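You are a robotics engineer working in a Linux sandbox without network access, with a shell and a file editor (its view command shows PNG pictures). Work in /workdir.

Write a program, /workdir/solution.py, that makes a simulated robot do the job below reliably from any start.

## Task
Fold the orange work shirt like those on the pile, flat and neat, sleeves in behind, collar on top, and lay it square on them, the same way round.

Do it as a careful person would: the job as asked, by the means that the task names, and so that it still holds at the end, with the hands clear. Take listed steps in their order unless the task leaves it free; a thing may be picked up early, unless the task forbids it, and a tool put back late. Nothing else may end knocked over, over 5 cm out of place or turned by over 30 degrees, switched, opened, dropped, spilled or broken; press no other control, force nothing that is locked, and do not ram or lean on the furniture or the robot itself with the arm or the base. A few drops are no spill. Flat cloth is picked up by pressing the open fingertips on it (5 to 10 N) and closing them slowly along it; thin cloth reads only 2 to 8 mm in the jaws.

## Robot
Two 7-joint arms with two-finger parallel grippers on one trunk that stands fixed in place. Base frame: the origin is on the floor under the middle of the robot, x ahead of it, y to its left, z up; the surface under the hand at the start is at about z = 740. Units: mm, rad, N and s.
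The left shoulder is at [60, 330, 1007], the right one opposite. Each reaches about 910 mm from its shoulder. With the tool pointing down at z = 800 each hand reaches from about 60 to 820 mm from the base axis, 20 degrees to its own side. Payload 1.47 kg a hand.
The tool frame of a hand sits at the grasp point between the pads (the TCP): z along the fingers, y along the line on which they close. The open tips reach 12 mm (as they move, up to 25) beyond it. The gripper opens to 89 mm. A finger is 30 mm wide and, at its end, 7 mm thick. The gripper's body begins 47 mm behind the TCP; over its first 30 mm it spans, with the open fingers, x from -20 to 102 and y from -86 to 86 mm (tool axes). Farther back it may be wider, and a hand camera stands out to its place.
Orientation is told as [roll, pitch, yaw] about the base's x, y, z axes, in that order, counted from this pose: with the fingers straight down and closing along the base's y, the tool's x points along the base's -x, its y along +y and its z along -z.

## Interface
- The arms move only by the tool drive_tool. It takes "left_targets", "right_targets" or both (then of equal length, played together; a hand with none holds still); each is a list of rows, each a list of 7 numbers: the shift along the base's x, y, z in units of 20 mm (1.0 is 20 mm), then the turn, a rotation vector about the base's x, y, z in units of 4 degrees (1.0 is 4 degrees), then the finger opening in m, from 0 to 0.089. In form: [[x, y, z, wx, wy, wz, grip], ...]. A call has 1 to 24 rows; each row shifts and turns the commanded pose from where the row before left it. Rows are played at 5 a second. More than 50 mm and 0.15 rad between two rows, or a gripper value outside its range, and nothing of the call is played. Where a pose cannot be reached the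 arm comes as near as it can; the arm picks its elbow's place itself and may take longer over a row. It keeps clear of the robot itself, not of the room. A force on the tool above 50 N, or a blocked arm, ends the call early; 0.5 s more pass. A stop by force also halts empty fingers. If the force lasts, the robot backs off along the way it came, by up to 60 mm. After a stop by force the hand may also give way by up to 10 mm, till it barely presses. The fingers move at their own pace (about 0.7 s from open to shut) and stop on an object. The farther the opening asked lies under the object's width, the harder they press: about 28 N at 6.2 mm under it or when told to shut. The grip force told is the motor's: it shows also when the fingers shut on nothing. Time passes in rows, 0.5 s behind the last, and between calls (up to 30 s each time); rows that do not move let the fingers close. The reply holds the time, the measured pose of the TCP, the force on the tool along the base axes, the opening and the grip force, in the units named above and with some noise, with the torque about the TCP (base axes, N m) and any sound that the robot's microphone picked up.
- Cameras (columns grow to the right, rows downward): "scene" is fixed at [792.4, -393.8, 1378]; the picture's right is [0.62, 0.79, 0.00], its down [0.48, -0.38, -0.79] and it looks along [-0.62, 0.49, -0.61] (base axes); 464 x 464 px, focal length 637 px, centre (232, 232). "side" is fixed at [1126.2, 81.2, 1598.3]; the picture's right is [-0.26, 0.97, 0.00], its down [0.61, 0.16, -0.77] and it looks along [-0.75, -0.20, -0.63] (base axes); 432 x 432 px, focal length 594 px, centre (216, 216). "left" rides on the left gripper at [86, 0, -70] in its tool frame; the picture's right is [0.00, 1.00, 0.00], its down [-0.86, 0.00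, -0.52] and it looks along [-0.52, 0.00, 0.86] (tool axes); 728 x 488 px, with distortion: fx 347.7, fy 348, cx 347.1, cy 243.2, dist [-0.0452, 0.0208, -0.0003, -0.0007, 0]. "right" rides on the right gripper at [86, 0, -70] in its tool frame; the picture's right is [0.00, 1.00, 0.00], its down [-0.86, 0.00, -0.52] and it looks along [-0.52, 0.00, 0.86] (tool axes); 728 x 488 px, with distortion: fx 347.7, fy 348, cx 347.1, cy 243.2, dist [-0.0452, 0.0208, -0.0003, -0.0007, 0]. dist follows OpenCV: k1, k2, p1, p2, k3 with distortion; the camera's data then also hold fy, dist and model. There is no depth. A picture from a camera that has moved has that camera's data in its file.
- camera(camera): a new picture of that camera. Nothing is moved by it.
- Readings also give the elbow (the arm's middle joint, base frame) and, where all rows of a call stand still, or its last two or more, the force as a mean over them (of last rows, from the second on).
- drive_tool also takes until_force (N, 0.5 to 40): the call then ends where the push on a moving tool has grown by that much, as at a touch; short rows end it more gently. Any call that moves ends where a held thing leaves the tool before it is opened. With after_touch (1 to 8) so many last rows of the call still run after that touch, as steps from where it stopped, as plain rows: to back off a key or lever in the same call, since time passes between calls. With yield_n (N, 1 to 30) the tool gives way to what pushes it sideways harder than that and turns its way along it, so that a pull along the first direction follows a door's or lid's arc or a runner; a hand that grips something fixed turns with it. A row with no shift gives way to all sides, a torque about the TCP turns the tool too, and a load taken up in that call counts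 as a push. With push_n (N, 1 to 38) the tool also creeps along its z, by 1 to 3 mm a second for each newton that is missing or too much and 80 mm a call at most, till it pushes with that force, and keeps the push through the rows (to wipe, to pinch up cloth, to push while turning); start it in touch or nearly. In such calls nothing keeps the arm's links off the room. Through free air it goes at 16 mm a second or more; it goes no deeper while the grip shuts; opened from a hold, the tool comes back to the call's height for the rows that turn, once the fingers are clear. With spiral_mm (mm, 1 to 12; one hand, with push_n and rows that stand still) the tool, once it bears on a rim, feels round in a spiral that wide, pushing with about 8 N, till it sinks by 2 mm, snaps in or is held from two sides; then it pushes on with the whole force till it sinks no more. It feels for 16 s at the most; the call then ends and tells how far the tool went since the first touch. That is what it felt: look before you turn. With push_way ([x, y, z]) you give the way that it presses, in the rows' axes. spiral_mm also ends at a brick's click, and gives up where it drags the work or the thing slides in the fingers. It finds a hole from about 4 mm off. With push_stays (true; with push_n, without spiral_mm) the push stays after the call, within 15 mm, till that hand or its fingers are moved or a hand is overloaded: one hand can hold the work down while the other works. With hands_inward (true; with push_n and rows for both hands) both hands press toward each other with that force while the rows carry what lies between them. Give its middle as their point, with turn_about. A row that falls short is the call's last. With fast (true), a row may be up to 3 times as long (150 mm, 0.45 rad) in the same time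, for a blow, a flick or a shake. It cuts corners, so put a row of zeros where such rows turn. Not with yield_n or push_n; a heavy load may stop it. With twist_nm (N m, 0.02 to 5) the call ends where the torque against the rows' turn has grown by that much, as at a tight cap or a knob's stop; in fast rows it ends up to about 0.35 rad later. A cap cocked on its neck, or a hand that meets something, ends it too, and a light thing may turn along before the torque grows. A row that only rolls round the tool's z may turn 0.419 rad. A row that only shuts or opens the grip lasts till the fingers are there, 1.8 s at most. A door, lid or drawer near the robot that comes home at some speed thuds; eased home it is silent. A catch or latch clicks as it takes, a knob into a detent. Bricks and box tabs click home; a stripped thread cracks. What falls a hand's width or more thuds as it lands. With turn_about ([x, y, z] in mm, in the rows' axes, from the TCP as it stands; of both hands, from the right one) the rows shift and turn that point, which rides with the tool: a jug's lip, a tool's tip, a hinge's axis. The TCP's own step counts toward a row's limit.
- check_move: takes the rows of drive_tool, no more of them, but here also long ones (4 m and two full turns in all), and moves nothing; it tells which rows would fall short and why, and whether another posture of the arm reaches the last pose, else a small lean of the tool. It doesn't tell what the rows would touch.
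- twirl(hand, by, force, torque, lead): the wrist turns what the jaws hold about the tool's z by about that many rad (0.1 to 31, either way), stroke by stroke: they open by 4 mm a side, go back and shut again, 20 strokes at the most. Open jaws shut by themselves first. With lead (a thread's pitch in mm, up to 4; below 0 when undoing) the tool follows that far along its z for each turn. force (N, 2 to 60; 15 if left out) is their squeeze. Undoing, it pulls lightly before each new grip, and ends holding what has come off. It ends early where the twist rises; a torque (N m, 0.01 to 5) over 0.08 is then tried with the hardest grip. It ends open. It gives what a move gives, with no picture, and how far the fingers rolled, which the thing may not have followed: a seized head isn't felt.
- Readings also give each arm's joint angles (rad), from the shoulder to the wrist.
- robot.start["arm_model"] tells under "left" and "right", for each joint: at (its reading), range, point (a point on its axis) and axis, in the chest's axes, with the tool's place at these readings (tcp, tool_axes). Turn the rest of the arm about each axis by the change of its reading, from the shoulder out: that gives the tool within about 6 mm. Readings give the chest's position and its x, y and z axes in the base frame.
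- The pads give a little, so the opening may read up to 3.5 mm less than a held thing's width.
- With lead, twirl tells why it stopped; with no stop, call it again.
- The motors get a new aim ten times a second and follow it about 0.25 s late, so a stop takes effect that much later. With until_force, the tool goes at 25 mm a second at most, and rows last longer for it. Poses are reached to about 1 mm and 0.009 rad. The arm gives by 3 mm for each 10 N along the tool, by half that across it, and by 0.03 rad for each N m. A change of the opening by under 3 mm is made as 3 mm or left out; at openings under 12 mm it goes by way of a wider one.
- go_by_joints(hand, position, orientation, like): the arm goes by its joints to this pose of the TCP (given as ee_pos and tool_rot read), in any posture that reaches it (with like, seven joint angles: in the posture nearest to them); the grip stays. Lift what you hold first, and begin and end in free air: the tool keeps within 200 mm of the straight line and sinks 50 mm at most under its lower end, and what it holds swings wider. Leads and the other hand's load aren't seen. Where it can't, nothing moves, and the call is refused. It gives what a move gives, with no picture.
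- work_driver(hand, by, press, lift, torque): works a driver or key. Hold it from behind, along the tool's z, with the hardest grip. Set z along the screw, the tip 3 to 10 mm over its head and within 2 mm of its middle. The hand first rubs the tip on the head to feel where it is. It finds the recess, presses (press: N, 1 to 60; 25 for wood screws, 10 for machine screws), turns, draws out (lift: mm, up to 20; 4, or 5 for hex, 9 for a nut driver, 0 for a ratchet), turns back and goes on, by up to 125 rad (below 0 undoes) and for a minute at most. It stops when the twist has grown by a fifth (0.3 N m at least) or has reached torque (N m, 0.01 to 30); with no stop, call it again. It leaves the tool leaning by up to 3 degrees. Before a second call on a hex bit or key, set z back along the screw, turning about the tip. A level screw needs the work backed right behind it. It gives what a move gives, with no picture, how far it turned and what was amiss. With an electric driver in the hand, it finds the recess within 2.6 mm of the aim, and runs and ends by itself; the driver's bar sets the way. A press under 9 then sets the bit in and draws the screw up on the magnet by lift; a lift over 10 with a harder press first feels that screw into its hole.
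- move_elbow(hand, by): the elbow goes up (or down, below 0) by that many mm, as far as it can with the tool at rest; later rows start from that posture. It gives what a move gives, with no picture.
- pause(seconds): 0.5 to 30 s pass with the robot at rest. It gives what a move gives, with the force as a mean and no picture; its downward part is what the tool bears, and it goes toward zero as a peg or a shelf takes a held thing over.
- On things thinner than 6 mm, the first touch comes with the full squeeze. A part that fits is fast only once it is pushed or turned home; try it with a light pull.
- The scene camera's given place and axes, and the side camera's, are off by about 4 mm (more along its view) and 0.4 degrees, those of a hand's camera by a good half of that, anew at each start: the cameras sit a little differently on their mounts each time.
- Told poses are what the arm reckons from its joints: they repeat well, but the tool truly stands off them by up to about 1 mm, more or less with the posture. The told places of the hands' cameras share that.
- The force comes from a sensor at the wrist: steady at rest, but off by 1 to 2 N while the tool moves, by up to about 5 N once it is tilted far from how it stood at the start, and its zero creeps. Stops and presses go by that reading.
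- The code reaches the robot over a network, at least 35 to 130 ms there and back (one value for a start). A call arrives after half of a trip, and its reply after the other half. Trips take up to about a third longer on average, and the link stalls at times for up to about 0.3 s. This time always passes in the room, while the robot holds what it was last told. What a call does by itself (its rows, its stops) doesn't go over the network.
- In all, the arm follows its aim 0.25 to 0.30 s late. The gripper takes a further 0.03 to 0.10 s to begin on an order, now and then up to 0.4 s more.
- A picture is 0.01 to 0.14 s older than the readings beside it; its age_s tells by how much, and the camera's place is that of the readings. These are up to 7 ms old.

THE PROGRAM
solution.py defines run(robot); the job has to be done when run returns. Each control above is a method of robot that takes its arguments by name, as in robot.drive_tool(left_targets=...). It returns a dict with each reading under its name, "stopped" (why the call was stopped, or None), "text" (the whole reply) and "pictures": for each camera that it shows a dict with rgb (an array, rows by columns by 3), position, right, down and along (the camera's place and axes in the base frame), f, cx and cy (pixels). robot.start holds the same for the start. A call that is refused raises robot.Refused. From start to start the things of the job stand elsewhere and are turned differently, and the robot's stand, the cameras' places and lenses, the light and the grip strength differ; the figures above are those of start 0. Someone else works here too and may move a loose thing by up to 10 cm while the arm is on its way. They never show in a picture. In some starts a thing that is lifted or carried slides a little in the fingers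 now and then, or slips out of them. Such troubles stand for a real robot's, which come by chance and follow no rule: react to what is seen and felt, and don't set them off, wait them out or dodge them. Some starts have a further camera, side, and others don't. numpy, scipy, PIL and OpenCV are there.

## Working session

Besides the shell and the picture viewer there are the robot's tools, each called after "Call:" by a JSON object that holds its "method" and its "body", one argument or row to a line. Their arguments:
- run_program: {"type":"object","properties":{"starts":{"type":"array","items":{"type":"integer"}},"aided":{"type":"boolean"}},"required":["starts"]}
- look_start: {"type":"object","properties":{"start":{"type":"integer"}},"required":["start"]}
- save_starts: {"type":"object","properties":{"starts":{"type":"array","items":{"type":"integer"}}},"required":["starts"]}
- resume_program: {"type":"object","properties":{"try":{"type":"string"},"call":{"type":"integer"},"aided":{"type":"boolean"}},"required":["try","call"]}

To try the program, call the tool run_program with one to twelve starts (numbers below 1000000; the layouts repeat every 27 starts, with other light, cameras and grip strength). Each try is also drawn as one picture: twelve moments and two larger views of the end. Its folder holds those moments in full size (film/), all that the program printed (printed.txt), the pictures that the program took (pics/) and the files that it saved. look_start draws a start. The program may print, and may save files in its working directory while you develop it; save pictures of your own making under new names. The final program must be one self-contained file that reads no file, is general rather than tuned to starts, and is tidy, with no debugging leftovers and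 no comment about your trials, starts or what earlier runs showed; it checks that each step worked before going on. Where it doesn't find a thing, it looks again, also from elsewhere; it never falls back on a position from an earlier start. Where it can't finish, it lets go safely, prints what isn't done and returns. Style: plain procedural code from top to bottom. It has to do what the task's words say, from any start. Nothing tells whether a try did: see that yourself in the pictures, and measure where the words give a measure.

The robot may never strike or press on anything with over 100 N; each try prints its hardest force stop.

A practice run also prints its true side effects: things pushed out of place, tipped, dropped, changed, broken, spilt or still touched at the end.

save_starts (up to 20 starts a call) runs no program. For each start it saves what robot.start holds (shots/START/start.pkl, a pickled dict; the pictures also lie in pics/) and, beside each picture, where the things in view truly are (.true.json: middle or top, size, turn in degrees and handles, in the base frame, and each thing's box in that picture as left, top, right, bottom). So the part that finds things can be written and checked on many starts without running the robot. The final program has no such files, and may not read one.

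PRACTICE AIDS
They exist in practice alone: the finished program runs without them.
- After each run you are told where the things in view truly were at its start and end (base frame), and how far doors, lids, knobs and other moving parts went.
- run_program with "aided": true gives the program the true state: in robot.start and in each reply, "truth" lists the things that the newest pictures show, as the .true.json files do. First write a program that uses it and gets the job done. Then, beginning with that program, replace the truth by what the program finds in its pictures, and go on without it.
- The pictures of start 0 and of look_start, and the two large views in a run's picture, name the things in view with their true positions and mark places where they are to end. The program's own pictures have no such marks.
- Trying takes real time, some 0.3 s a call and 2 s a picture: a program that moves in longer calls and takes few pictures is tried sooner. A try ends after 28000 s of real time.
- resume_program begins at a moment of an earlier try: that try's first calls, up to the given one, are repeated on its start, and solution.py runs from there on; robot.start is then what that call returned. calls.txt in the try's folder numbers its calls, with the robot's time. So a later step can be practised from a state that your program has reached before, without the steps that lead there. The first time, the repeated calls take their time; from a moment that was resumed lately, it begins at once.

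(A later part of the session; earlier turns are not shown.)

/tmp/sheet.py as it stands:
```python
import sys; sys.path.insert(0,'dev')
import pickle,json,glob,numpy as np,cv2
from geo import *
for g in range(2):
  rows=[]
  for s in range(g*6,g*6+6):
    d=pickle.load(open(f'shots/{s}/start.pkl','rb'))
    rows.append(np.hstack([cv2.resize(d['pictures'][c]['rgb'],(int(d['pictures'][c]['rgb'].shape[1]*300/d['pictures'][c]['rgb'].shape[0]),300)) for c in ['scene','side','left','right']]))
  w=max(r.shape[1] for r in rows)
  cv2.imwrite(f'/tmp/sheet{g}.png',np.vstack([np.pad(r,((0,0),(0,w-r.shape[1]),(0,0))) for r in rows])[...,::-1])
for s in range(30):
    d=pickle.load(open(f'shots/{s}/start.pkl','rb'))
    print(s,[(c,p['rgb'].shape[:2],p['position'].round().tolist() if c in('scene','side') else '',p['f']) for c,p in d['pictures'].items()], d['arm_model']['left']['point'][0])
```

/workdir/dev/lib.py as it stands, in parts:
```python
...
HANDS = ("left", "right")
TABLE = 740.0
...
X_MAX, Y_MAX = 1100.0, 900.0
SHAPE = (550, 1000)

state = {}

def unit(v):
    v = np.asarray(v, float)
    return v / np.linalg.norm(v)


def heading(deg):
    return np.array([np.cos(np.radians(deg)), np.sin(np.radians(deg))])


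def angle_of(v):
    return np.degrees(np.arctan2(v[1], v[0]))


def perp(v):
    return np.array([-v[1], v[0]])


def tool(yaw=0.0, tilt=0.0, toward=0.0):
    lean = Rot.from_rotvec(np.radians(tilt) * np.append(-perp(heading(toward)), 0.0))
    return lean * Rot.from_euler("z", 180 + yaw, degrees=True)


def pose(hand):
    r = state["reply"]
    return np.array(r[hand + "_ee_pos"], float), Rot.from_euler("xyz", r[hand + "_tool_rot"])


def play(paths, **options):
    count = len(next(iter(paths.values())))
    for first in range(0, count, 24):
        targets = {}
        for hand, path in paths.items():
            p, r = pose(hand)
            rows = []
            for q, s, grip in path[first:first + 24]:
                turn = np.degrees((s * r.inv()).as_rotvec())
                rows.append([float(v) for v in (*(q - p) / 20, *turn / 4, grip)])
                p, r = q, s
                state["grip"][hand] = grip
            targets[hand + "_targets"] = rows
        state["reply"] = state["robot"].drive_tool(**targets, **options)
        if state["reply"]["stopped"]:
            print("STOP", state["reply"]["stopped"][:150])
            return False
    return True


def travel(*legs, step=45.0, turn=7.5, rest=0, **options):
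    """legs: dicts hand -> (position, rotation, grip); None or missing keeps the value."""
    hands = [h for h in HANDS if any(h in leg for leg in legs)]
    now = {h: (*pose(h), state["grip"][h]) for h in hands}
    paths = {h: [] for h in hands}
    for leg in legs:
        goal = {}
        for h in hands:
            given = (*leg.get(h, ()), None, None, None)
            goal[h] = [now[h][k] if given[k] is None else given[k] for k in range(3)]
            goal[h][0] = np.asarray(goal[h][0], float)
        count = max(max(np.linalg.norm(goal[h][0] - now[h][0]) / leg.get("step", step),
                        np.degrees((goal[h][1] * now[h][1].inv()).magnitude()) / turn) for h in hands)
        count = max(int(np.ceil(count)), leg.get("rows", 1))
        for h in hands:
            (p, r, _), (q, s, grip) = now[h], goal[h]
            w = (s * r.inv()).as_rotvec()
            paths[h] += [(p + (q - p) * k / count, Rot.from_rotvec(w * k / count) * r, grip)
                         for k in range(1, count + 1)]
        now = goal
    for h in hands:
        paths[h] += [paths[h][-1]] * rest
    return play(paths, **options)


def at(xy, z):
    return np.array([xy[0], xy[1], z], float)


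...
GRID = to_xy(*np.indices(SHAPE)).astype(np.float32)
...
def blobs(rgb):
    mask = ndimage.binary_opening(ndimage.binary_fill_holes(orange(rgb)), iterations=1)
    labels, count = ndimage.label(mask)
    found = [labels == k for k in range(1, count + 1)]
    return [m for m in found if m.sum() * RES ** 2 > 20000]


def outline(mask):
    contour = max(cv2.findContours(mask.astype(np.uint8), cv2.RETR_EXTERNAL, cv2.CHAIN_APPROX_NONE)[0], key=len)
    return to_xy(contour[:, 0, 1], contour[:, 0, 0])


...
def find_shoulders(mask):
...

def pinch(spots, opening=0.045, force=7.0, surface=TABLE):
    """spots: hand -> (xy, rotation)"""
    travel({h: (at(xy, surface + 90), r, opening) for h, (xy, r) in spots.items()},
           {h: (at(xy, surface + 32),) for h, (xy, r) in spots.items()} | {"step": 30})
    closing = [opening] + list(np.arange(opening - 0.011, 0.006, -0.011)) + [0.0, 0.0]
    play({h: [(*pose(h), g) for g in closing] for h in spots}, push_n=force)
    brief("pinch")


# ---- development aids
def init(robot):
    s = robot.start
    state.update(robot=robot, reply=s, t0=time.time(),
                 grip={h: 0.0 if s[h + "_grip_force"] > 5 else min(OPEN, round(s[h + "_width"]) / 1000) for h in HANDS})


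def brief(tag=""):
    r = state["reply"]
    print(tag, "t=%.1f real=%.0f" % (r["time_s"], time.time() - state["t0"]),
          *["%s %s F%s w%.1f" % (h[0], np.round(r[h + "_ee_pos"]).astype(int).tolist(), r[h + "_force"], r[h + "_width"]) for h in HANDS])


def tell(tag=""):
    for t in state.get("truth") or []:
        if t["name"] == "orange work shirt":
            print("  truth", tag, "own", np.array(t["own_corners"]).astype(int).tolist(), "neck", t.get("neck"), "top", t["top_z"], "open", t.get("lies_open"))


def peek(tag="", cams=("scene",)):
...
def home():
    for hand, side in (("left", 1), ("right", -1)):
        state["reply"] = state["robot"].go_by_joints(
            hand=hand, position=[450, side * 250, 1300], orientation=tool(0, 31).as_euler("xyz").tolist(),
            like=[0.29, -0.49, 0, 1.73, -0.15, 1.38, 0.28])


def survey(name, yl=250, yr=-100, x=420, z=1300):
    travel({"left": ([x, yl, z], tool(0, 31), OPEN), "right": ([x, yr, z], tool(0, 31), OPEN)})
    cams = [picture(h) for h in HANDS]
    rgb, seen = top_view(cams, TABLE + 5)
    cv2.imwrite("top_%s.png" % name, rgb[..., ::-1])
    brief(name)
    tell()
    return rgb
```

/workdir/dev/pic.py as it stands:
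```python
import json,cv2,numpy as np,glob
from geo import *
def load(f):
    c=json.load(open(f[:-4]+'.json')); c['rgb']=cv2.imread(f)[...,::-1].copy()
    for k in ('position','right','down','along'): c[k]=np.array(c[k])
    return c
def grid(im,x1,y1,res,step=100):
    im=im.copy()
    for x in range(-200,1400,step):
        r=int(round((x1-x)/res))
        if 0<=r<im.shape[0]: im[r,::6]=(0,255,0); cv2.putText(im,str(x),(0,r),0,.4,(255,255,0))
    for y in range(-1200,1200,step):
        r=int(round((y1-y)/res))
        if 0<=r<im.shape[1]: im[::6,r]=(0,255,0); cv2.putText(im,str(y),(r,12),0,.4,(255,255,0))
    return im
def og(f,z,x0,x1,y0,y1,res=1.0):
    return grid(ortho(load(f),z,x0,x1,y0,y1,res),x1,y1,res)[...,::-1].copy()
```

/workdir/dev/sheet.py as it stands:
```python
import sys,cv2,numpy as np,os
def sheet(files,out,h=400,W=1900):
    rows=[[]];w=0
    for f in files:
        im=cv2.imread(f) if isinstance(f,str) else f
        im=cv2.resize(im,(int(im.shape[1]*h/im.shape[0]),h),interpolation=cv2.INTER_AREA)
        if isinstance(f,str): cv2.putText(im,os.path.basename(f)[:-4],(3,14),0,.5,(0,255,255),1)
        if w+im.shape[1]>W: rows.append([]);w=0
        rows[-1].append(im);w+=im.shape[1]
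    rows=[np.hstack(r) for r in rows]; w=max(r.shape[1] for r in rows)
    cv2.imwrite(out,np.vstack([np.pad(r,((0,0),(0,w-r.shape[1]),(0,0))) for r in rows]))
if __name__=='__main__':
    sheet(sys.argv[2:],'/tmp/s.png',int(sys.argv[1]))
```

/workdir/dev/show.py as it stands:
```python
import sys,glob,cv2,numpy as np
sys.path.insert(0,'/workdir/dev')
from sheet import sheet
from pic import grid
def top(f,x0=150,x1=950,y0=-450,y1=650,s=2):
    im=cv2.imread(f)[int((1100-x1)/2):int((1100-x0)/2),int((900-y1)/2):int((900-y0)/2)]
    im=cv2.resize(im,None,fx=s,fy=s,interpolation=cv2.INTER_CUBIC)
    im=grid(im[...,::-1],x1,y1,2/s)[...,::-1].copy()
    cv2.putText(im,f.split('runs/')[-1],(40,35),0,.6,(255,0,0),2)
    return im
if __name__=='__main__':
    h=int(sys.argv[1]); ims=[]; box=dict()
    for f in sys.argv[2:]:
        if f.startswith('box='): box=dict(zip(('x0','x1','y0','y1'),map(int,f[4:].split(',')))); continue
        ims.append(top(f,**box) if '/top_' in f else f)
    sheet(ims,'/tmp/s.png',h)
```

```bash
cd /workdir; python3 - <<'EOF'
import re
s=open('dev/lib.py').read()
old=s[s.index('def pinch('):s.index('# ---- development aids')]
new='''def reach_tool(hand, xy, yaw):
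    way = np.asarray(xy) - SHOULDER[hand]
    tilt = np.interp(np.linalg.norm(way), [690, 810, 850, 875], [0, 30, 45, 58])
    return tool(yaw, tilt, angle_of(way))


def pinch(spots, opening=0.045, force=7.0, surface=TABLE):
    """spots: hand -> (xy, rotation)"""
    travel({h: (at(xy, surface + 100), r, opening) for h, (xy, r) in spots.items()},
           {h: (at(xy, surface + 35),) for h, (xy, r) in spots.items()} | {"step": 35})
    brief("down")
    closing = [opening] * 2 + list(np.arange(opening - 0.011, 0.011, -0.011)) + [0.0]
    play({h: [(*pose(h), g) for g in closing] for h in spots}, push_n=force, push_way=[0, 0, -1])
    brief("pinch")


def release(hands=HANDS, opening=0.04, rise=110):
    travel({h: (None, None, opening) for h in hands}, {h: (pose(h)[0] + [0, 0, rise],) for h in hands})


def pair(centre, z, ang, span, tilt=0.0, yaw=None):
    """Both hands side by side, facing the heading ang."""
    return {h: (at(np.array(centre) + side * span / 2 * perp(heading(ang)), z), tool(ang if yaw is None else yaw, tilt, ang))
            for h, side in (("left", 1), ("right", -1))}


def extreme(edge, way, band=3.0):
    reach = edge @ unit(way)
    return edge[reach > reach.max() - band].mean(0)


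def shirt_mask(rgb):
    return max(blobs(rgb), key=lambda m: GRID[m][:, 1].mean())


def pile_mask(rgb):
    return min(blobs(rgb), key=lambda m: GRID[m][:, 1].mean())


'''
s=s.replace(old,new)
s=s.replace('SHAPE = (550, 1000)\n','SHAPE = (550, 1000)\nSHOULDER = {"left": np.array([60.0, 330.0]), "right": np.array([60.0, -330.0])}\n')
s=s.replace('''    brief(name)
    tell()
    return rgb''','''    brief(name)
    tell()
    return rgb
''')
open('dev/lib.py','w').write(s)
EOF
cat > dev/e6.py <<'EOF'
def spread(rgb):
    pts, out = find_shoulders(shirt_mask(rgb))
    yaw = angle_of(out)
    pinch({h: (pts[h], reach_tool(h, pts[h], yaw)) for h in HANDS})
    c = (pts["left"] + pts["right"]) / 2
    span = np.linalg.norm(pts["left"] - pts["right"]) + 40
    travel(pair(c + [-100, 20], 980, yaw / 2, span - 20, 10), pair([255, 110], 1405, 0, span, 15))
    peek("hang", ("side",))
    travel(pair([355, 110], 1335, 0, span, 20), pair([590, 110], 1130, 0, span, 20), pair([500, 170], 1000, 12, span, 10),
           pair([660, 250], 780, 25, span, 22))
    brief("laid")
    grip = pose("right")[0][:2]
    release()
    return grip


def turn_over(rgb, grip, pile_left):
    edge = outline(shirt_mask(rgb))
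    near = edge[np.linalg.norm(edge - grip, axis=1) < 230]
    tip = extreme(near, heading(-60))
    shoulder = extreme(edge[np.linalg.norm(edge - grip, axis=1) < 90], heading(-10))
    along = unit(shoulder - tip)
    m = tip + 95 * along
    m = edge[np.argmin(np.linalg.norm(edge - m, axis=1))] + 20 * perp(along)
    corner = extreme(edge, heading(-135))
    h = corner + [32, 18]
    print("tip", tip, "shoulder", shoulder, "M", m.round(), "H", h.round())
    ang = angle_of(m - h) - 90
    pinch({"left": (m, reach_tool("left", m, ang)), "right": (h, reach_tool("right", h, -85))})
    hem_y = max(pile_left + 45, -345)
    span = 530
    y = hem_y + 35 + span / 2
    travel(pair([520, 110], 1000, ang * 0.6, 440, 10), pair([660, y], 1405, 0, span - 30, 55))
    for s in (span - 30, span, span + 30):
        travel(pair([660, y], 1405, 0, s, 55), rest=2)
        brief("span %d" % s)
    peek("hang2", ("scene", "side"))
    span += 15
    def both(xl, xr, zl, zr, tilt):
        return {"left": ([xl, y + span / 2, zl], tool(0, tilt)), "right": ([xr, y - span / 2, zr], tool(0, tilt))}
    travel(both(830, 830, 1405, 1365, 72), both(640, 660, 1230, 1190, 45), both(215, 255, 880, 850, 0))
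    peek("dragged", ("scene", "side"))
    travel(both(310, 310, 890, 850, 0), both(425, 375, 790, 790, 0))
    brief("folded")
    release()


def run(robot):
    init(robot)
    home()
    rgb = survey("0", 250, -250, 450)
    pile_left = outline(pile_mask(rgb))[:, 1].max()
    grip = spread(rgb)
    rgb = survey("1", 300, -50)
    turn_over(rgb, grip, pile_left)
    survey("2", 250, -100)
EOF
cat dev/lib.py dev/e6.py > solution.py; python3 - <<'EOF'
import pickle,json,numpy as np
for s in range(27):
    t=json.load(open(f'/workdir/shots/{s}/pics/000_scene.true.json'))['things']
    sh=t[0]; 
    p=None
    for c in ('left','right','scene','side'):
        try: tt=json.load(open(f'/workdir/shots/{s}/pics/000_{c}.true.json'))['things']
        except: continue
        for x in tt:
            if x['name'].startswith('folded') and x['centre'][2]>780: p=x
    st=pickle.load(open(f'/workdir/shots/{s}/start.pkl','rb'))
    if p:
        a=np.radians(p['yaw']+90); f=np.array([np.cos(a),np.sin(a)]); l=np.array([-f[1],f[0]])
        c=np.array(p['centre'][:2]); fl=c+140*f+120*l
        print(s,sh['centre'][:2],'pile',p['centre'][:2],p['yaw']+90,'FL dist',round(np.linalg.norm(fl-[60,330])),'side' in st['pictures'])
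    else: print(s,sh['centre'][:2],None)
EOF
```

```text
0 [408.0, -37.0] pile [506.0, -603.0] 6.0 FL dist 983 True
1 [405.0, -105.0] pile [546.0, -624.0] 15.0 FL dist 996 True
2 [397.0, -33.0] pile [469.0, -537.0] -3.0 FL dist 937 True
3 [433.0, 113.0] None
4 [457.0, -75.0] pile [439.0, -601.0] 5.0 FL dist 947 True
5 [461.0, 65.0] pile [504.0, -442.0] 18.0 FL dist 818 True
6 [421.0, 74.0] None
7 [491.0, -19.0] pile [459.0, -523.0] -4.0 FL dist 923 True
8 [544.0, 87.0] pile [570.0, -438.0] -11.0 FL dist 953 True
9 [413.0, -117.0] pile [510.0, -597.0] -4.0 FL dist 1013 True
10 [463.0, 65.0] pile [604.0, -431.0] 0.0 FL dist 937 True
11 [518.0, 26.0] None
12 [579.0, 85.0] pile [601.0, -459.0] 1.0 FL dist 951 True
13 [455.0, 110.0] None
14 [451.0, -83.0] pile [454.0, -578.0] -9.0 FL dist 981 True
15 [420.0, 57.0] pile [494.0, -476.0] 4.0 FL dist 882 True
16 [446.0, 63.0] pile [484.0, -460.0] -4.0 FL dist 889 True
17 [488.0, 48.0] pile [473.0, -483.0] 15.0 FL dist 839 True
18 [452.0, 96.0] None
19 [386.0, -1.0] pile [530.0, -524.0] -9.0 FL dist 983 True
20 [458.0, -15.0] None
21 [452.0, 15.0] pile [537.0, -502.0] -6.0 FL dist 961 True
22 [361.0, 6.0] pile [546.0, -483.0] -15.0 FL dist 981 True
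23 [508.0, -93.0] pile [650.0, -602.0] -7.0 FL dist 1114 True
24 [418.0, -77.0] pile [534.0, -613.0] 17.0 FL dist 974 True
25 [510.0, -37.0] pile [429.0, -570.0] -4.0 FL dist 944 True
26 [466.0, 96.0] pile [600.0, -432.0] 14.0 FL dist 890 True
```

Call:
{"method": "run_program", "body": {
  "starts": [7,0],
  "aided": true
}}

```text
start 7: the program ran to its end; ended at 64 s after 30 calls; force stops 1, the hardest at 50 N; side effects: none; picture: runs/009_start7/film.png
truly, at the start (base frame, mm): orange work shirt middle [491.0, -19.0, 759.0], its own corners (two of the hem, then the upper outer ends) [[394.0, 212.0, 742.0], [425.0, -234.0, 745.0], [592.0, -190.0, 741.0], [495.0, 181.0, 741.0]], the middle of its top edge [600.0, -32.0, 742.0], 37% lying open; folded orange work shirt middle [459.0, -523.0, 789.0], turned -94.0 degrees; folded orange work shirt middle [472.0, -521.0, 769.0], turned -93.0 degrees; folded orange work shirt middle [465.0, -530.0, 749.0], turned -95.0 degrees
truly, at the end (base frame, mm): orange work shirt middle [599.0, -171.0, 765.0], its own corners (two of the hem, then the upper outer ends) [[595.0, -391.0, 746.0], [612.0, -393.0, 803.0], [604.0, -162.0, 783.0], [734.0, 84.0, 741.0]], the middle of its top edge [504.0, 27.0, 755.0], 28% lying open
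 745], [592, -190, 741], [495, 181, 741]] neck [600.0, -32.0, 742.0] top 806.0 open 0.37
down t=13.5 real=24 l [595, 164, 776] F[-0.2, -0.2, 0.3] w44.9 r [709, -147, 775] F[-0.3, 0.2, 0.1] w44.9
pinch t=21.1 real=177 l [597, 164, 768] F[0.3, 0.1, 7.1] w4.1 r [710, -146, 769] F[-0.8, 1.0, 7.2] w3.6
hang t=26.0 real=296 l [253, 295, 1400] F[0.1, 0.0, 0.2] w4.1 r [258, -77, 1392] F[0.1, 0.2, -0.3] w3.6
  truth  own [[250, 360, 811], [196, -95, 785], [275, -79, 1220], [279, 322, 1266]] neck [310.0, 99.0, 1303.0] top 1395.0 open 0.14
laid t=31.5 real=433 l [581, 418, 781] F[-0.2, -0.3, 1.0] w4.1 r [739, 83, 782] F[0.8, 0.5, 0.9] w3.6
1 t=36.4 real=477 l [420, 300, 1300] F[0.8, 0.1, 0.1] w88.8 r [421, -50, 1301] F[0.1, 0.1, -0.7] w88.8
  truth  own [[303, 360, 742], [270, -121, 749], [627, 44, 741], [549, 406, 741]] neck [732.0, 269.0, 742.0] top 787.0 open 0.63
tip [604.         -67.14285714] shoulder [777.33333333  91.        ] M [663.   9.] H [304. -92.]
down t=41.4 real=503 l [662, 9, 776] F[0.0, 0.2, 0.7] w44.9 r [304, -92, 775] F[0.4, 0.2, -0.1] w45.1
pinch t=44.9 real=575 l [665, 8, 769] F[0.6, 0.4, 7.0] w4.8 r [305, -91, 768] F[-0.4, -0.6, 7.9] w3.6
span 500 t=51.1 real=727 l [660, 222, 1404] F[0.0, -13.1, -0.2] w4.8 r [660, -272, 1405] F[-0.1, 13.1, -0.8] w3.6
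span 530 t=52.4 real=768 l [659, 231, 1405] F[0.9, -21.5, 0.2] w5.5 r [660, -282, 1405] F[-0.2, 20.9, -0.8] w3.6
span 560 t=53.6 real=795 l [659, 245, 1404] F[0.3, -31.3, -0.7] w5.3 r [660, -295, 1405] F[0.1, 30.9, -0.7] w4.1
hang2 t=53.6 real=802 l [659, 245, 1404] F[0.3, -31.3, -0.7] w5.3 r [660, -295, 1405] F[0.1, 30.9, -0.7] w4.1
  truth  own [[642, -281, 955], [699, -313, 1408], [694, 211, 1323], [712, 138, 838]] neck [674.0, 272.0, 1103.0] top 1419.0 open 0.12
dragged t=55.5 real=848 l [817, 251, 1402] F[1.3, -33.9, -2.5] w5.5 r [828, -293, 1368] F[-0.4, 33.9, 1.5] w4.3
  truth  own [[841, -246, 924], [863, -312, 1380], [862, 222, 1328], [880, 156, 837]] neck [799.0, 291.0, 1109.0] top 1419.0 open 0.13
STOP stopped in row 10 (left hand): the force on the tool passed its limit at 50 N (the readings are from after the stop); the commanded pose is now the me
folded t=58.6 real=924 l [576, 250, 1165] F[0.6, 0.7, 2.3] w0.0 r [585, -307, 1120] F[0.4, -0.9, -1.6] w3.6
2 t=63.4 real=979 l [419, 250, 1300] F[0.0, 0.0, 0.7] w88.8 r [419, -100, 1300] F[-0.2, 0.0, 0.0] w88.8
  truth  own [[595, -391, 746], [612, -393, 803], [604, -162, 783], [734, 84, 741]] neck [504.0, 27.0, 755.0] top 834.0 open 0.28

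start 0: the program ran to its end; ended at 70 s after 30 calls; force stops 0; side effects: none; picture: runs/009_start0/film.png
truly, at the start (base frame, mm): orange work shirt middle [408.0, -37.0, 759.0], its own corners (two of the hem, then the upper outer ends) [[287.0, 182.0, 742.0], [366.0, -258.0, 745.0], [527.0, -197.0, 741.0], [391.0, 163.0, 741.0]], the middle of its top edge [518.0, -38.0, 742.0], 37% lying open; folded orange work shirt middle [506.0, -603.0, 789.0], turned -84.0 degrees; folded orange work shirt middle [515.0, -589.0, 769.0], turned -83.0 degrees; folded orange work shirt middle [511.0, -597.0, 749.0], turned -85.0 degrees
truly, at the end (base frame, mm): orange work shirt middle [508.0, 30.0, 748.0], its own corners (two of the hem, then the upper outer ends) [[681.0, -322.0, 743.0], [403.0, -265.0, 747.0], [402.0, 215.0, 758.0], [740.0, 82.0, 741.0]], the middle of its top edge [504.0, 299.0, 742.0], 67% lying open
0 t=9.0 real=12 l [450, 249, 1300] F[-0.2, 0.5, -0.2] w88.8 r [450, -250, 1300] F[0.3, -0.1, -0.3] w88.8
  truth  own [[287, 182, 742], [366, -258, 745], [527, -197, 741], [391, 163, 741]] neck [518.0, -38.0, 742.0] top 806.0 open 0.37
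down t=12.8 real=20 l [494, 153, 775] F[-0.2, 0.0, -0.7] w45.2 r [642, -144, 774] F[0.4, 0.1, -0.3] w44.8
pinch t=20.5 real=235 l [496, 152, 769] F[-0.6, 0.0, 6.9] w5.2 r [643, -143, 768] F[-0.3, -0.1, 6.8] w4.0
hang t=25.0 real=409 l [253, 296, 1401] F[-0.7, 0.0, -0.4] w4.8 r [258, -78, 1393] F[0.4, 0.3, -1.0] w4.0
  truth  own [[222, 358, 807], [151, -98, 794], [257, -67, 1228], [256, 285, 1254]] neck [306.0, 99.0, 1332.0] top 1395.0 open 0.16
laid t=30.4 real=568 l [582, 418, 779] F[-0.1, -0.4, 0.3] w4.8 r [738, 82, 779] F[0.8, -0.8, -0.4] w4.0
1 t=36.8 real=615 l [421, 300, 1300] F[-0.1, 0.6, -0.1] w88.8 r [421, -50, 1301] F[0.4, 0.1, 0.1] w88.4
  truth  own [[293, 356, 742], [275, -122, 747], [640, 22, 741], [536, 358, 742]] neck [724.0, 271.0, 742.0] top 792.0 open 0.63
tip [642.         -53.14285714] shoulder [776.4  93. ] M [695.  26.] H [ 310. -100.]
down t=41.6 real=641 l [695, 25, 776] F[-0.1, 0.1, 0.0] w45.2 r [309, -99, 776] F[0.2, -0.2, -0.1] w45.2
pinch t=49.2 real=832 l [697, 24, 770] F[0.0, 0.9, 7.6] w4.8 r [312, -98, 767] F[0.9, -0.7, 7.0] w3.6
span 500 t=55.2 real=968 l [660, 205, 1406] F[0.3, -2.1, -1.0] w4.4 r [660, -296, 1406] F[0.2, 2.7, -0.8] w3.2
span 530 t=56.4 real=984 l [659, 217, 1405] F[0.0, -5.2, -0.8] w4.4 r [660, -306, 1405] F[0.0, 5.8, -0.9] w3.6
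span 560 t=57.6 real=997 l [660, 232, 1405] F[-0.1, -7.6, -0.7] w4.0 r [660, -322, 1405] F[0.3, 9.1, -0.8] w4.4
hang2 t=57.6 real=1002 l [660, 232, 1405] F[-0.1, -7.6, -0.7] w4.0 r [660, -322, 1405] F[0.3, 9.1, -0.8] w4.4
  truth  own [[697, -331, 933], [698, -335, 1373], [704, 224, 1350], [670, 78, 804]] neck [700.0, 265.0, 1103.0] top 1412.0 open 0.11
dragged t=59.1 real=1031 l [813, 230, 1404] F[0.2, -7.3, -1.8] w4.0 r [828, -319, 1368] F[-0.4, 8.0, 0.1] w4.0
  truth  own [[947, -299, 909], [864, -331, 1338], [866, 222, 1361], [938, 100, 808]] neck [878.0, 275.0, 1110.0] top 1417.0 open 0.17
folded t=64.3 real=1086 l [427, 230, 790] F[-0.7, -8.5, -0.6] w4.0 r [378, -322, 788] F[1.2, 8.4, -0.6] w4.4
2 t=70.1 real=1123 l [422, 250, 1299] F[-0.4, 0.8, -0.2] w88.8 r [420, -100, 1298] F[0.3, 0.1, -0.2] w88.8
  truth  own [[681, -322, 743], [403, -265, 747], [402, 215, 758], [740, 82, 741]] neck [504.0, 299.0, 742.0] top 780.0 open 0.67
```

```bash
cd /workdir; python3 dev/show.py 560 runs/009_start7/top_1.png runs/009_start0/top_1.png runs/009_start0/top_2.png runs/009_start7/top_2.png; cat runs/009_start0/calls.txt | cut -c1-250; ls runs/009_start0/pics
```

```text
1 4.0 s go_by_joints
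2 8.2 s go_by_joints
3 9.0 s drive_tool
4 9.0 s camera
5 9.1 s camera
6 12.8 s drive_tool
7 20.5 s drive_tool
8 25.0 s drive_tool
9 25.0 s camera
10 30.4 s drive_tool
11 33.0 s drive_tool
12 36.8 s drive_tool
13 36.8 s camera
14 36.9 s camera
15 41.6 s drive_tool
16 49.2 s drive_tool
17 54.0 s drive_tool
18 55.2 s drive_tool
19 56.4 s drive_tool
20 57.6 s drive_tool
21 57.6 s camera
22 57.7 s camera
23 59.1 s drive_tool
24 59.2 s camera
25 59.3 s camera
26 64.3 s drive_tool
27 66.5 s drive_tool
28 70.1 s drive_tool
29 70.2 s camera
30 70.2 s camera
000_left.json
000_left.png
000_right.json
000_right.png
000_scene.json
000_scene.png
000_side.json
000_side.png
005_left.json
005_left.png
006_right.json
006_right.png
011_side.json
011_side.png
017_left.json
017_left.png
018_right.json
018_right.png
027_scene.json
027_scene.png
028_side.json
028_side.png
030_scene.json
030_scene.png
031_side.json
031_side.png
037_left.json
037_left.png
038_right.json
038_right.png
```

View /tmp/s.png

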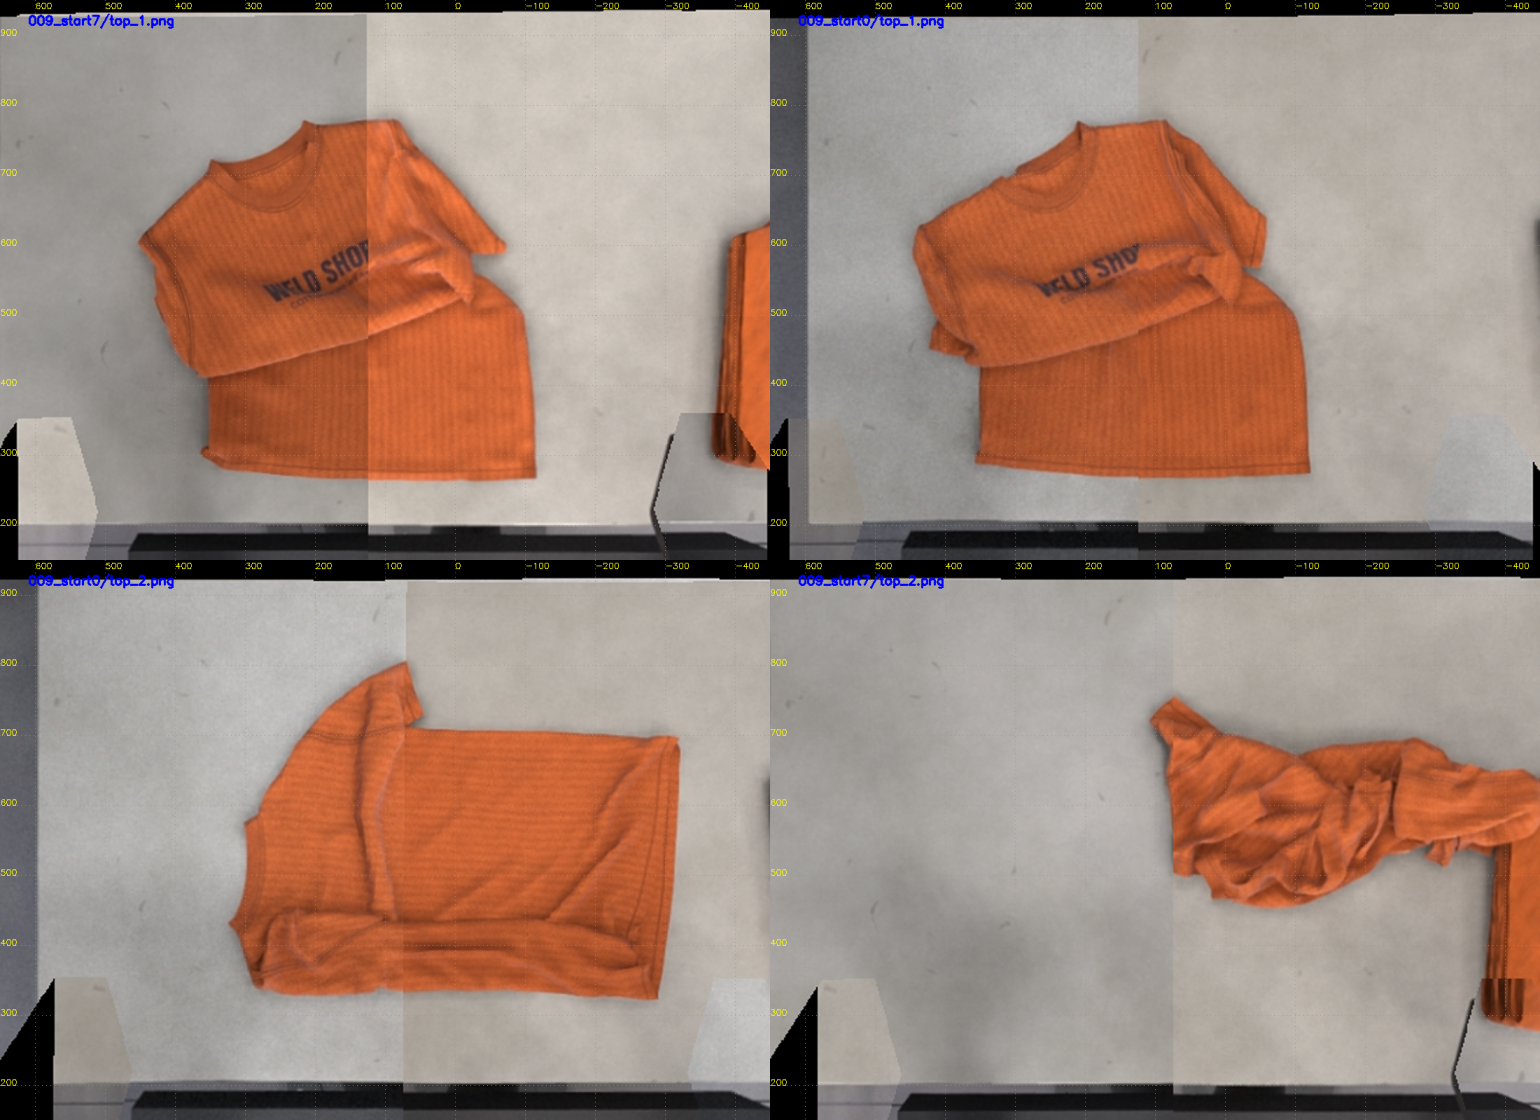

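View /workdir/runs/009_start0/film.png

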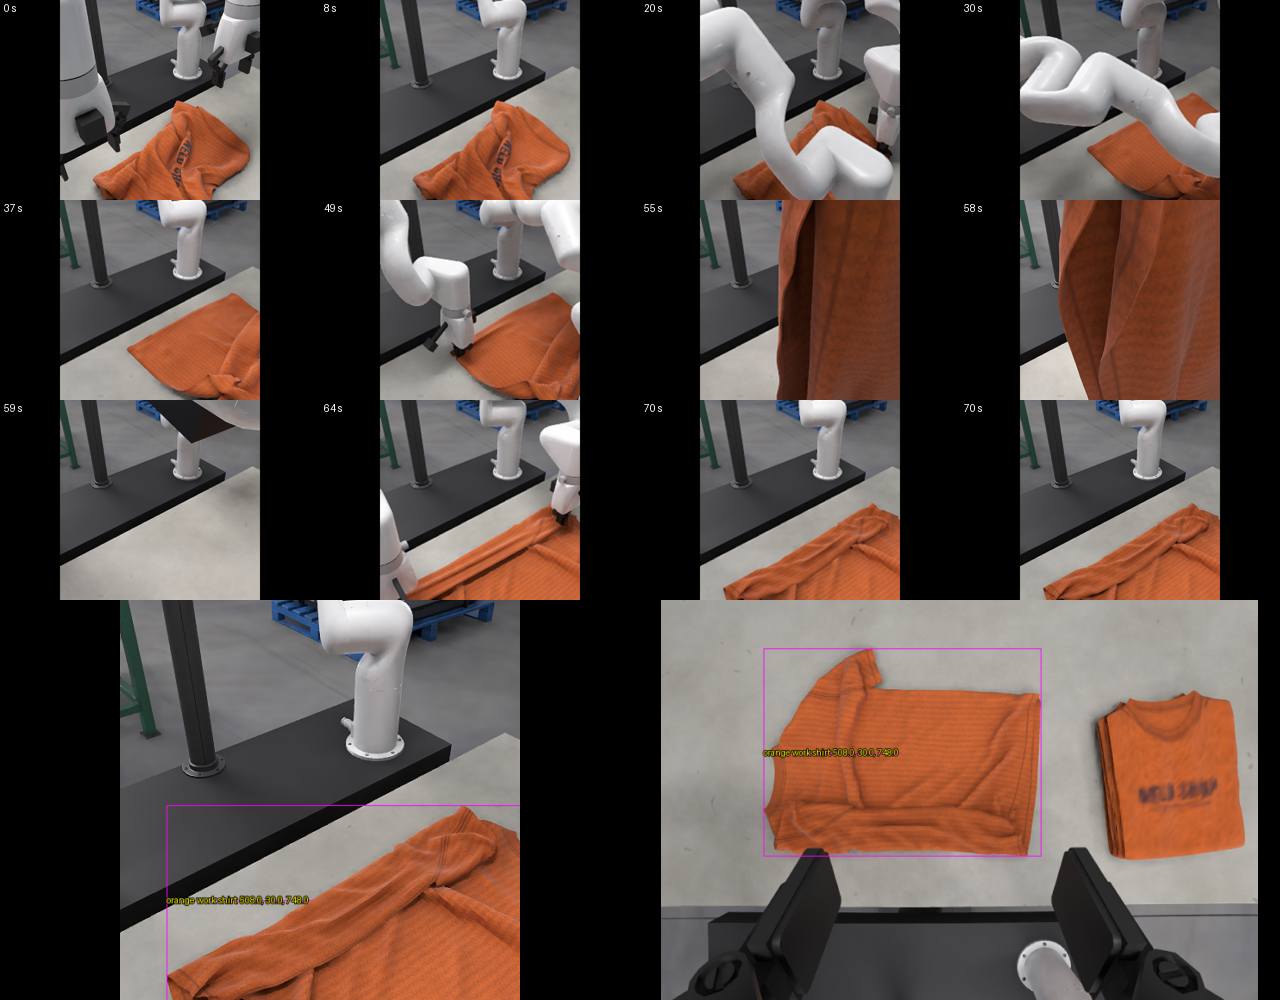

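```bash
cd /workdir; python3 - <<'EOF'
s=open('dev/lib.py').read()
old=s[s.index('def reach_tool('):s.index('def release(')]
new='''def reach_tool(hand, xy, yaw):
    """Fingers down, leaning about their closing line as far as the reach asks."""
    way = np.asarray(xy) - SHOULDER[hand]
    tilt = np.interp(np.linalg.norm(way), [690, 810, 850, 875], [0, 30, 45, 58])
    return tool(yaw, min(tilt / max(unit(way) @ heading(yaw), 0.5), 50), yaw)


def pinch(spots, opening=0.045, force=7.0, surface=TABLE):
    """spots: hand -> (xy, rotation)"""
    travel({h: (at(xy, surface + 100), r, opening) for h, (xy, r) in spots.items()},
           {h: (at(xy, surface + 35),) for h, (xy, r) in spots.items()} | {"step": 35})
    closing = [opening] * 4 + list(np.arange(opening - 0.007, 0.011, -0.007)) + [0.0] * 3
    paths = {}
    for h in spots:
        p, r = pose(h)
        paths[h] = [(p + r.apply([0.3 * (-1) ** k, 0, 0]), r, g) for k, g in enumerate(closing)]
    t = state["reply"]["time_s"]
    play(paths, push_n=force, push_way=[0, 0, -1])
    brief("pinch %.1f" % (state["reply"]["time_s"] - t))


def tension():
    way = unit(pose("left")[0] - pose("right")[0])
    return (np.array(state["reply"]["right_force"]) - state["reply"]["left_force"]) @ way / 2


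def stretch(force, limit):
    """Moves the hands apart till the cloth between them pulls with that force; gives their distance."""
    while True:
        gap = pose("left")[0] - pose("right")[0]
        span = np.linalg.norm(gap)
        print("   span %.0f tension %.1f" % (span, tension()))
        if tension() > 0.8 * force or span > limit - 4:
            return span
        more = min(np.clip((force - tension()) / 0.15, 8, 26), limit - span) * unit(gap) / 2
        travel({"left": (pose("left")[0] + more,), "right": (pose("right")[0] - more,)}, rest=1)


'''
s=s.replace(old,new)
old=s[s.index('        if state["reply"]["stopped"]:\n            print("STOP"'):s.index('def travel(')]
new='''        if state["reply"]["stopped"]:
            print("STOP", state["reply"]["stopped"][:150])
            return False
        off = max(np.linalg.norm(pose(h)[0] - path[first:first + 24][-1][0]) for h, path in paths.items())
        if off > 14 and not options:
            print("SHORT", round(off), state["reply"]["text"].split("chest axes")[-1][50:400])
    return True


'''
s=s.replace(old,new)
open('dev/lib.py','w').write(s)
EOF
cat > dev/st.py <<'EOF'
def spread(rgb):
    pts, out = find_shoulders(shirt_mask(rgb))
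    yaw = angle_of(out)
    pinch({h: (pts[h], reach_tool(h, pts[h], yaw)) for h in HANDS})
    c = (pts["left"] + pts["right"]) / 2
    span = np.linalg.norm(pts["left"] - pts["right"]) + 40
    travel(pair(c + [-100, 20], 980, yaw / 2, span - 20, 10), pair([300, 110], 1400, 0, span, 15))
    travel(pair([400, 110], 1335, 0, span, 20), pair([620, 110], 1130, 0, span, 20), pair([510, 170], 1000, 12, span, 10),
           pair([660, 250], 780, 25, span, 22))
    brief("laid")
    grips = {h: pose(h)[0][:2] for h in HANDS}
    release()
    return grips


def fold_line_ends(mask, grips):
    edge = outline(mask)
    across = unit(grips["left"] - grips["right"])
    up = -perp(across)
    middle = (grips["left"] + grips["right"]) / 2
    v = (edge - middle) @ across
    top = edge[((edge - middle) @ up > -40) & (v < -30) & (v > -260)]
    collar = extreme(top, up + 0.15 * across)
    side = top[(top - collar) @ across < 0]
    shoulder = side[np.abs(np.linalg.norm(side - collar, axis=1) - 64) < 4].mean(0) - 20 * up
    right, left = extreme(edge, heading(-135)), extreme(edge, heading(155))
    along = unit(left - right)
    hem = right + 97 * along
    hem = edge[np.argmin(np.linalg.norm(edge - hem, axis=1))] - 20 * perp(along)
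    print("collar", collar.round(), "P1", shoulder.round(), "hem", right.round(), left.round(), "P2", hem.round())
    return shoulder, angle_of(up), hem, angle_of(along) - 90


def turn_over(rgb, grips, pile_left):
    p1, yaw1, p2, yaw2 = fold_line_ends(shirt_mask(rgb), grips)
    pinch({"left": (p1, reach_tool("left", p1, yaw1 - 10)), "right": (p2, reach_tool("right", p2, yaw2))})
    hem_y = max(pile_left + 45, -345)
    y = hem_y + 20 + 300
    def both(x, z, span, tilt):
        return pair([x, y], z, 0, span, tilt, 90)
    ang = angle_of(p1 - p2) - 90
    travel(pair([540, 100], 960, ang * 0.7, 520, 0, ang * 0.7 + 90), both(660, 1290, 560, 35), rest=1)
    span = stretch(5.0, 660)
    peek("hang2", ("side",))
    travel(both(840, 1260, span, 62), both(740, 1125, span, 45), both(420, 865, span, 20), both(318, 782, span - 15, 20))
    brief("laid2")
    release(opening=0.03)


def strip_frame(mask):
    """Origin on the near edge, direction to the collar, direction across, and the outline in these terms."""
    edge = outline(mask)
    lo, hi = edge[:, 1].min(), edge[:, 1].max()
    ys = np.arange(lo + 40, hi - 90, 10.0)
    xs = [edge[np.abs(edge[:, 1] - y) < 5, 0].min() for y in ys]
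    slope, offset = np.polyfit(ys, xs, 1)
    along = unit([slope, 1.0])
    origin = np.array([slope * lo + offset, lo])
    frame = np.array([along, -perp(along)])
    return origin, frame, (edge - origin) @ frame.T


def fold_far_side(rgb, width=278.0):
    origin, frame, edge = strip_frame(shirt_mask(rgb))
    corner = extreme(edge, [-1, 1]) + [30, -16]
    tip = extreme(edge, [0.25, 1]) + [-8, -26]
    spots = {"left": tip, "right": corner}
    yaw = angle_of(frame[1])
    print("S3", origin.round(), round(yaw, 1), spots, "len", np.ptp(edge[:, 0]).round())
    place = lambda s, t: origin + np.array([s, t]) @ frame
    pinch({h: (place(*p), reach_tool(h, place(*p), yaw)) for h, p in spots.items()})
    legs = []
    for a in np.radians([35, 70, 105, 140, 180]):
        leg = {}
        for h, (s, t) in spots.items():
            r = t - width
            apart = 15 * min(a, 1.0) * (1 if h == "left" else -1)
            leg[h] = (at(place(s + apart, width + r * np.cos(a) + 8 * a / np.pi), 772 + 0.75 * r * np.sin(a) + 14 * a / np.pi), tool(yaw))
        legs.append(leg | {"step": 35})
    travel(*legs)
    brief("folded3")
    release()


def fold_hem(rgb, gap=55.0):
    origin, frame, edge = strip_frame(shirt_mask(rgb))
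    place = lambda s, t: origin + np.array([s, t]) @ frame
    far, near = extreme(edge, [-1, 1]), extreme(edge, [-1, -1])
    top = edge[:, 0].max()
    spots = {"left": far + [26, -28], "right": near + [26, 28]}
    yaw = angle_of(frame[1])
    print("S4", origin.round(), round(yaw, 1), spots, "top", top.round())
    turns = {"left": yaw - 50, "right": yaw + 50}
    pinch({h: (place(*p), reach_tool(h, place(*p), turns[h])) for h, p in spots.items()})
    legs = []
    for a in np.radians([30, 60, 90, 120, 150, 180]):
        leg = {}
        for h, (s, t) in spots.items():
            end = top - gap - 15
            r = (end - s) / 2
            xy = place(s + r - r * np.cos(a), t + (8 if h == "left" else -8))
            leg[h] = (at(xy, 775 + 0.72 * r * np.sin(a) + 20 * a / np.pi), reach_tool(h, xy, turns[h]))
        legs.append(leg)
    travel(*legs)
    brief("folded4")
    release()
EOF
cat > dev/e7.py <<'EOF'
def run(robot):
    init(robot)
    home()
    rgb = survey("0", 250, -250, 450)
    pile_left = outline(pile_mask(rgb))[:, 1].max()
    grips = spread(rgb)
    rgb = survey("1", 300, -50)
    turn_over(rgb, grips, pile_left)
    rgb = survey("2", 250, -100)
    fold_far_side(rgb)
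    rgb = survey("3", 250, -100)
    fold_hem(rgb)
    rgb = survey("4", 300, -50)
EOF
cat dev/lib.py dev/st.py dev/e7.py > solution.py; python3 - <<'EOF'
import sys; sys.path.insert(0,'/workdir')
from solution import *
g={"left":np.array([582,418.]),"right":np.array([738,82.])}
for r in ('009_start7','009_start0','006_start7'):
    rgb=cv2.imread(f'runs/{r}/top_1.png')[...,::-1]
    print(fold_line_ends(shirt_mask(rgb),g))
rgb=cv2.imread(f'runs/009_start0/top_2.png')[...,::-1]
o,f,e=strip_frame(shirt_mask(rgb)); print(o,f,extreme(e,[-1,1]),extreme(e,[.25,1]))
EOF
```

```text
collar [775. 216.] P1 [756. 143.] hem [ 272. -110.] [284. 334.] P2 [288. -11.]
(array([755.85982065, 142.57777387]), np.float64(24.904768808095188), array([287.99216559, -10.55974565]), np.float64(-1.6037625883455178))
collar [772. 210.] P1 [754. 139.] hem [ 278. -118.] [291. 353.] P2 [292. -23.]
(array([753.85982065, 138.57777387]), np.float64(24.904768808095188), array([291.9923755 , -22.55219734]), np.float64(-1.5821299070907457))
collar [749. 226.] P1 [734. 153.] hem [323. -91.] [299. 352.] P2 [318.   7.]
(array([733.85982065, 152.57777387]), np.float64(24.904768808095188), array([317.97040326,   7.08765517]), np.float64(3.1174404564109324))
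[ 329.64432682 -320.        ] [[ 0.01215653  0.99992611]
 [ 0.99992611 -0.01215653]] [ 11.29983131 365.38816332] [404.69813629 466.27040101]
```

```bash
cd /workdir; sed -i 's/axis=1) - 64) < 4/axis=1) - 70) < 4/' dev/st.py; cat dev/lib.py dev/st.py dev/e7.py > solution.py
```

```text
(no output)
```

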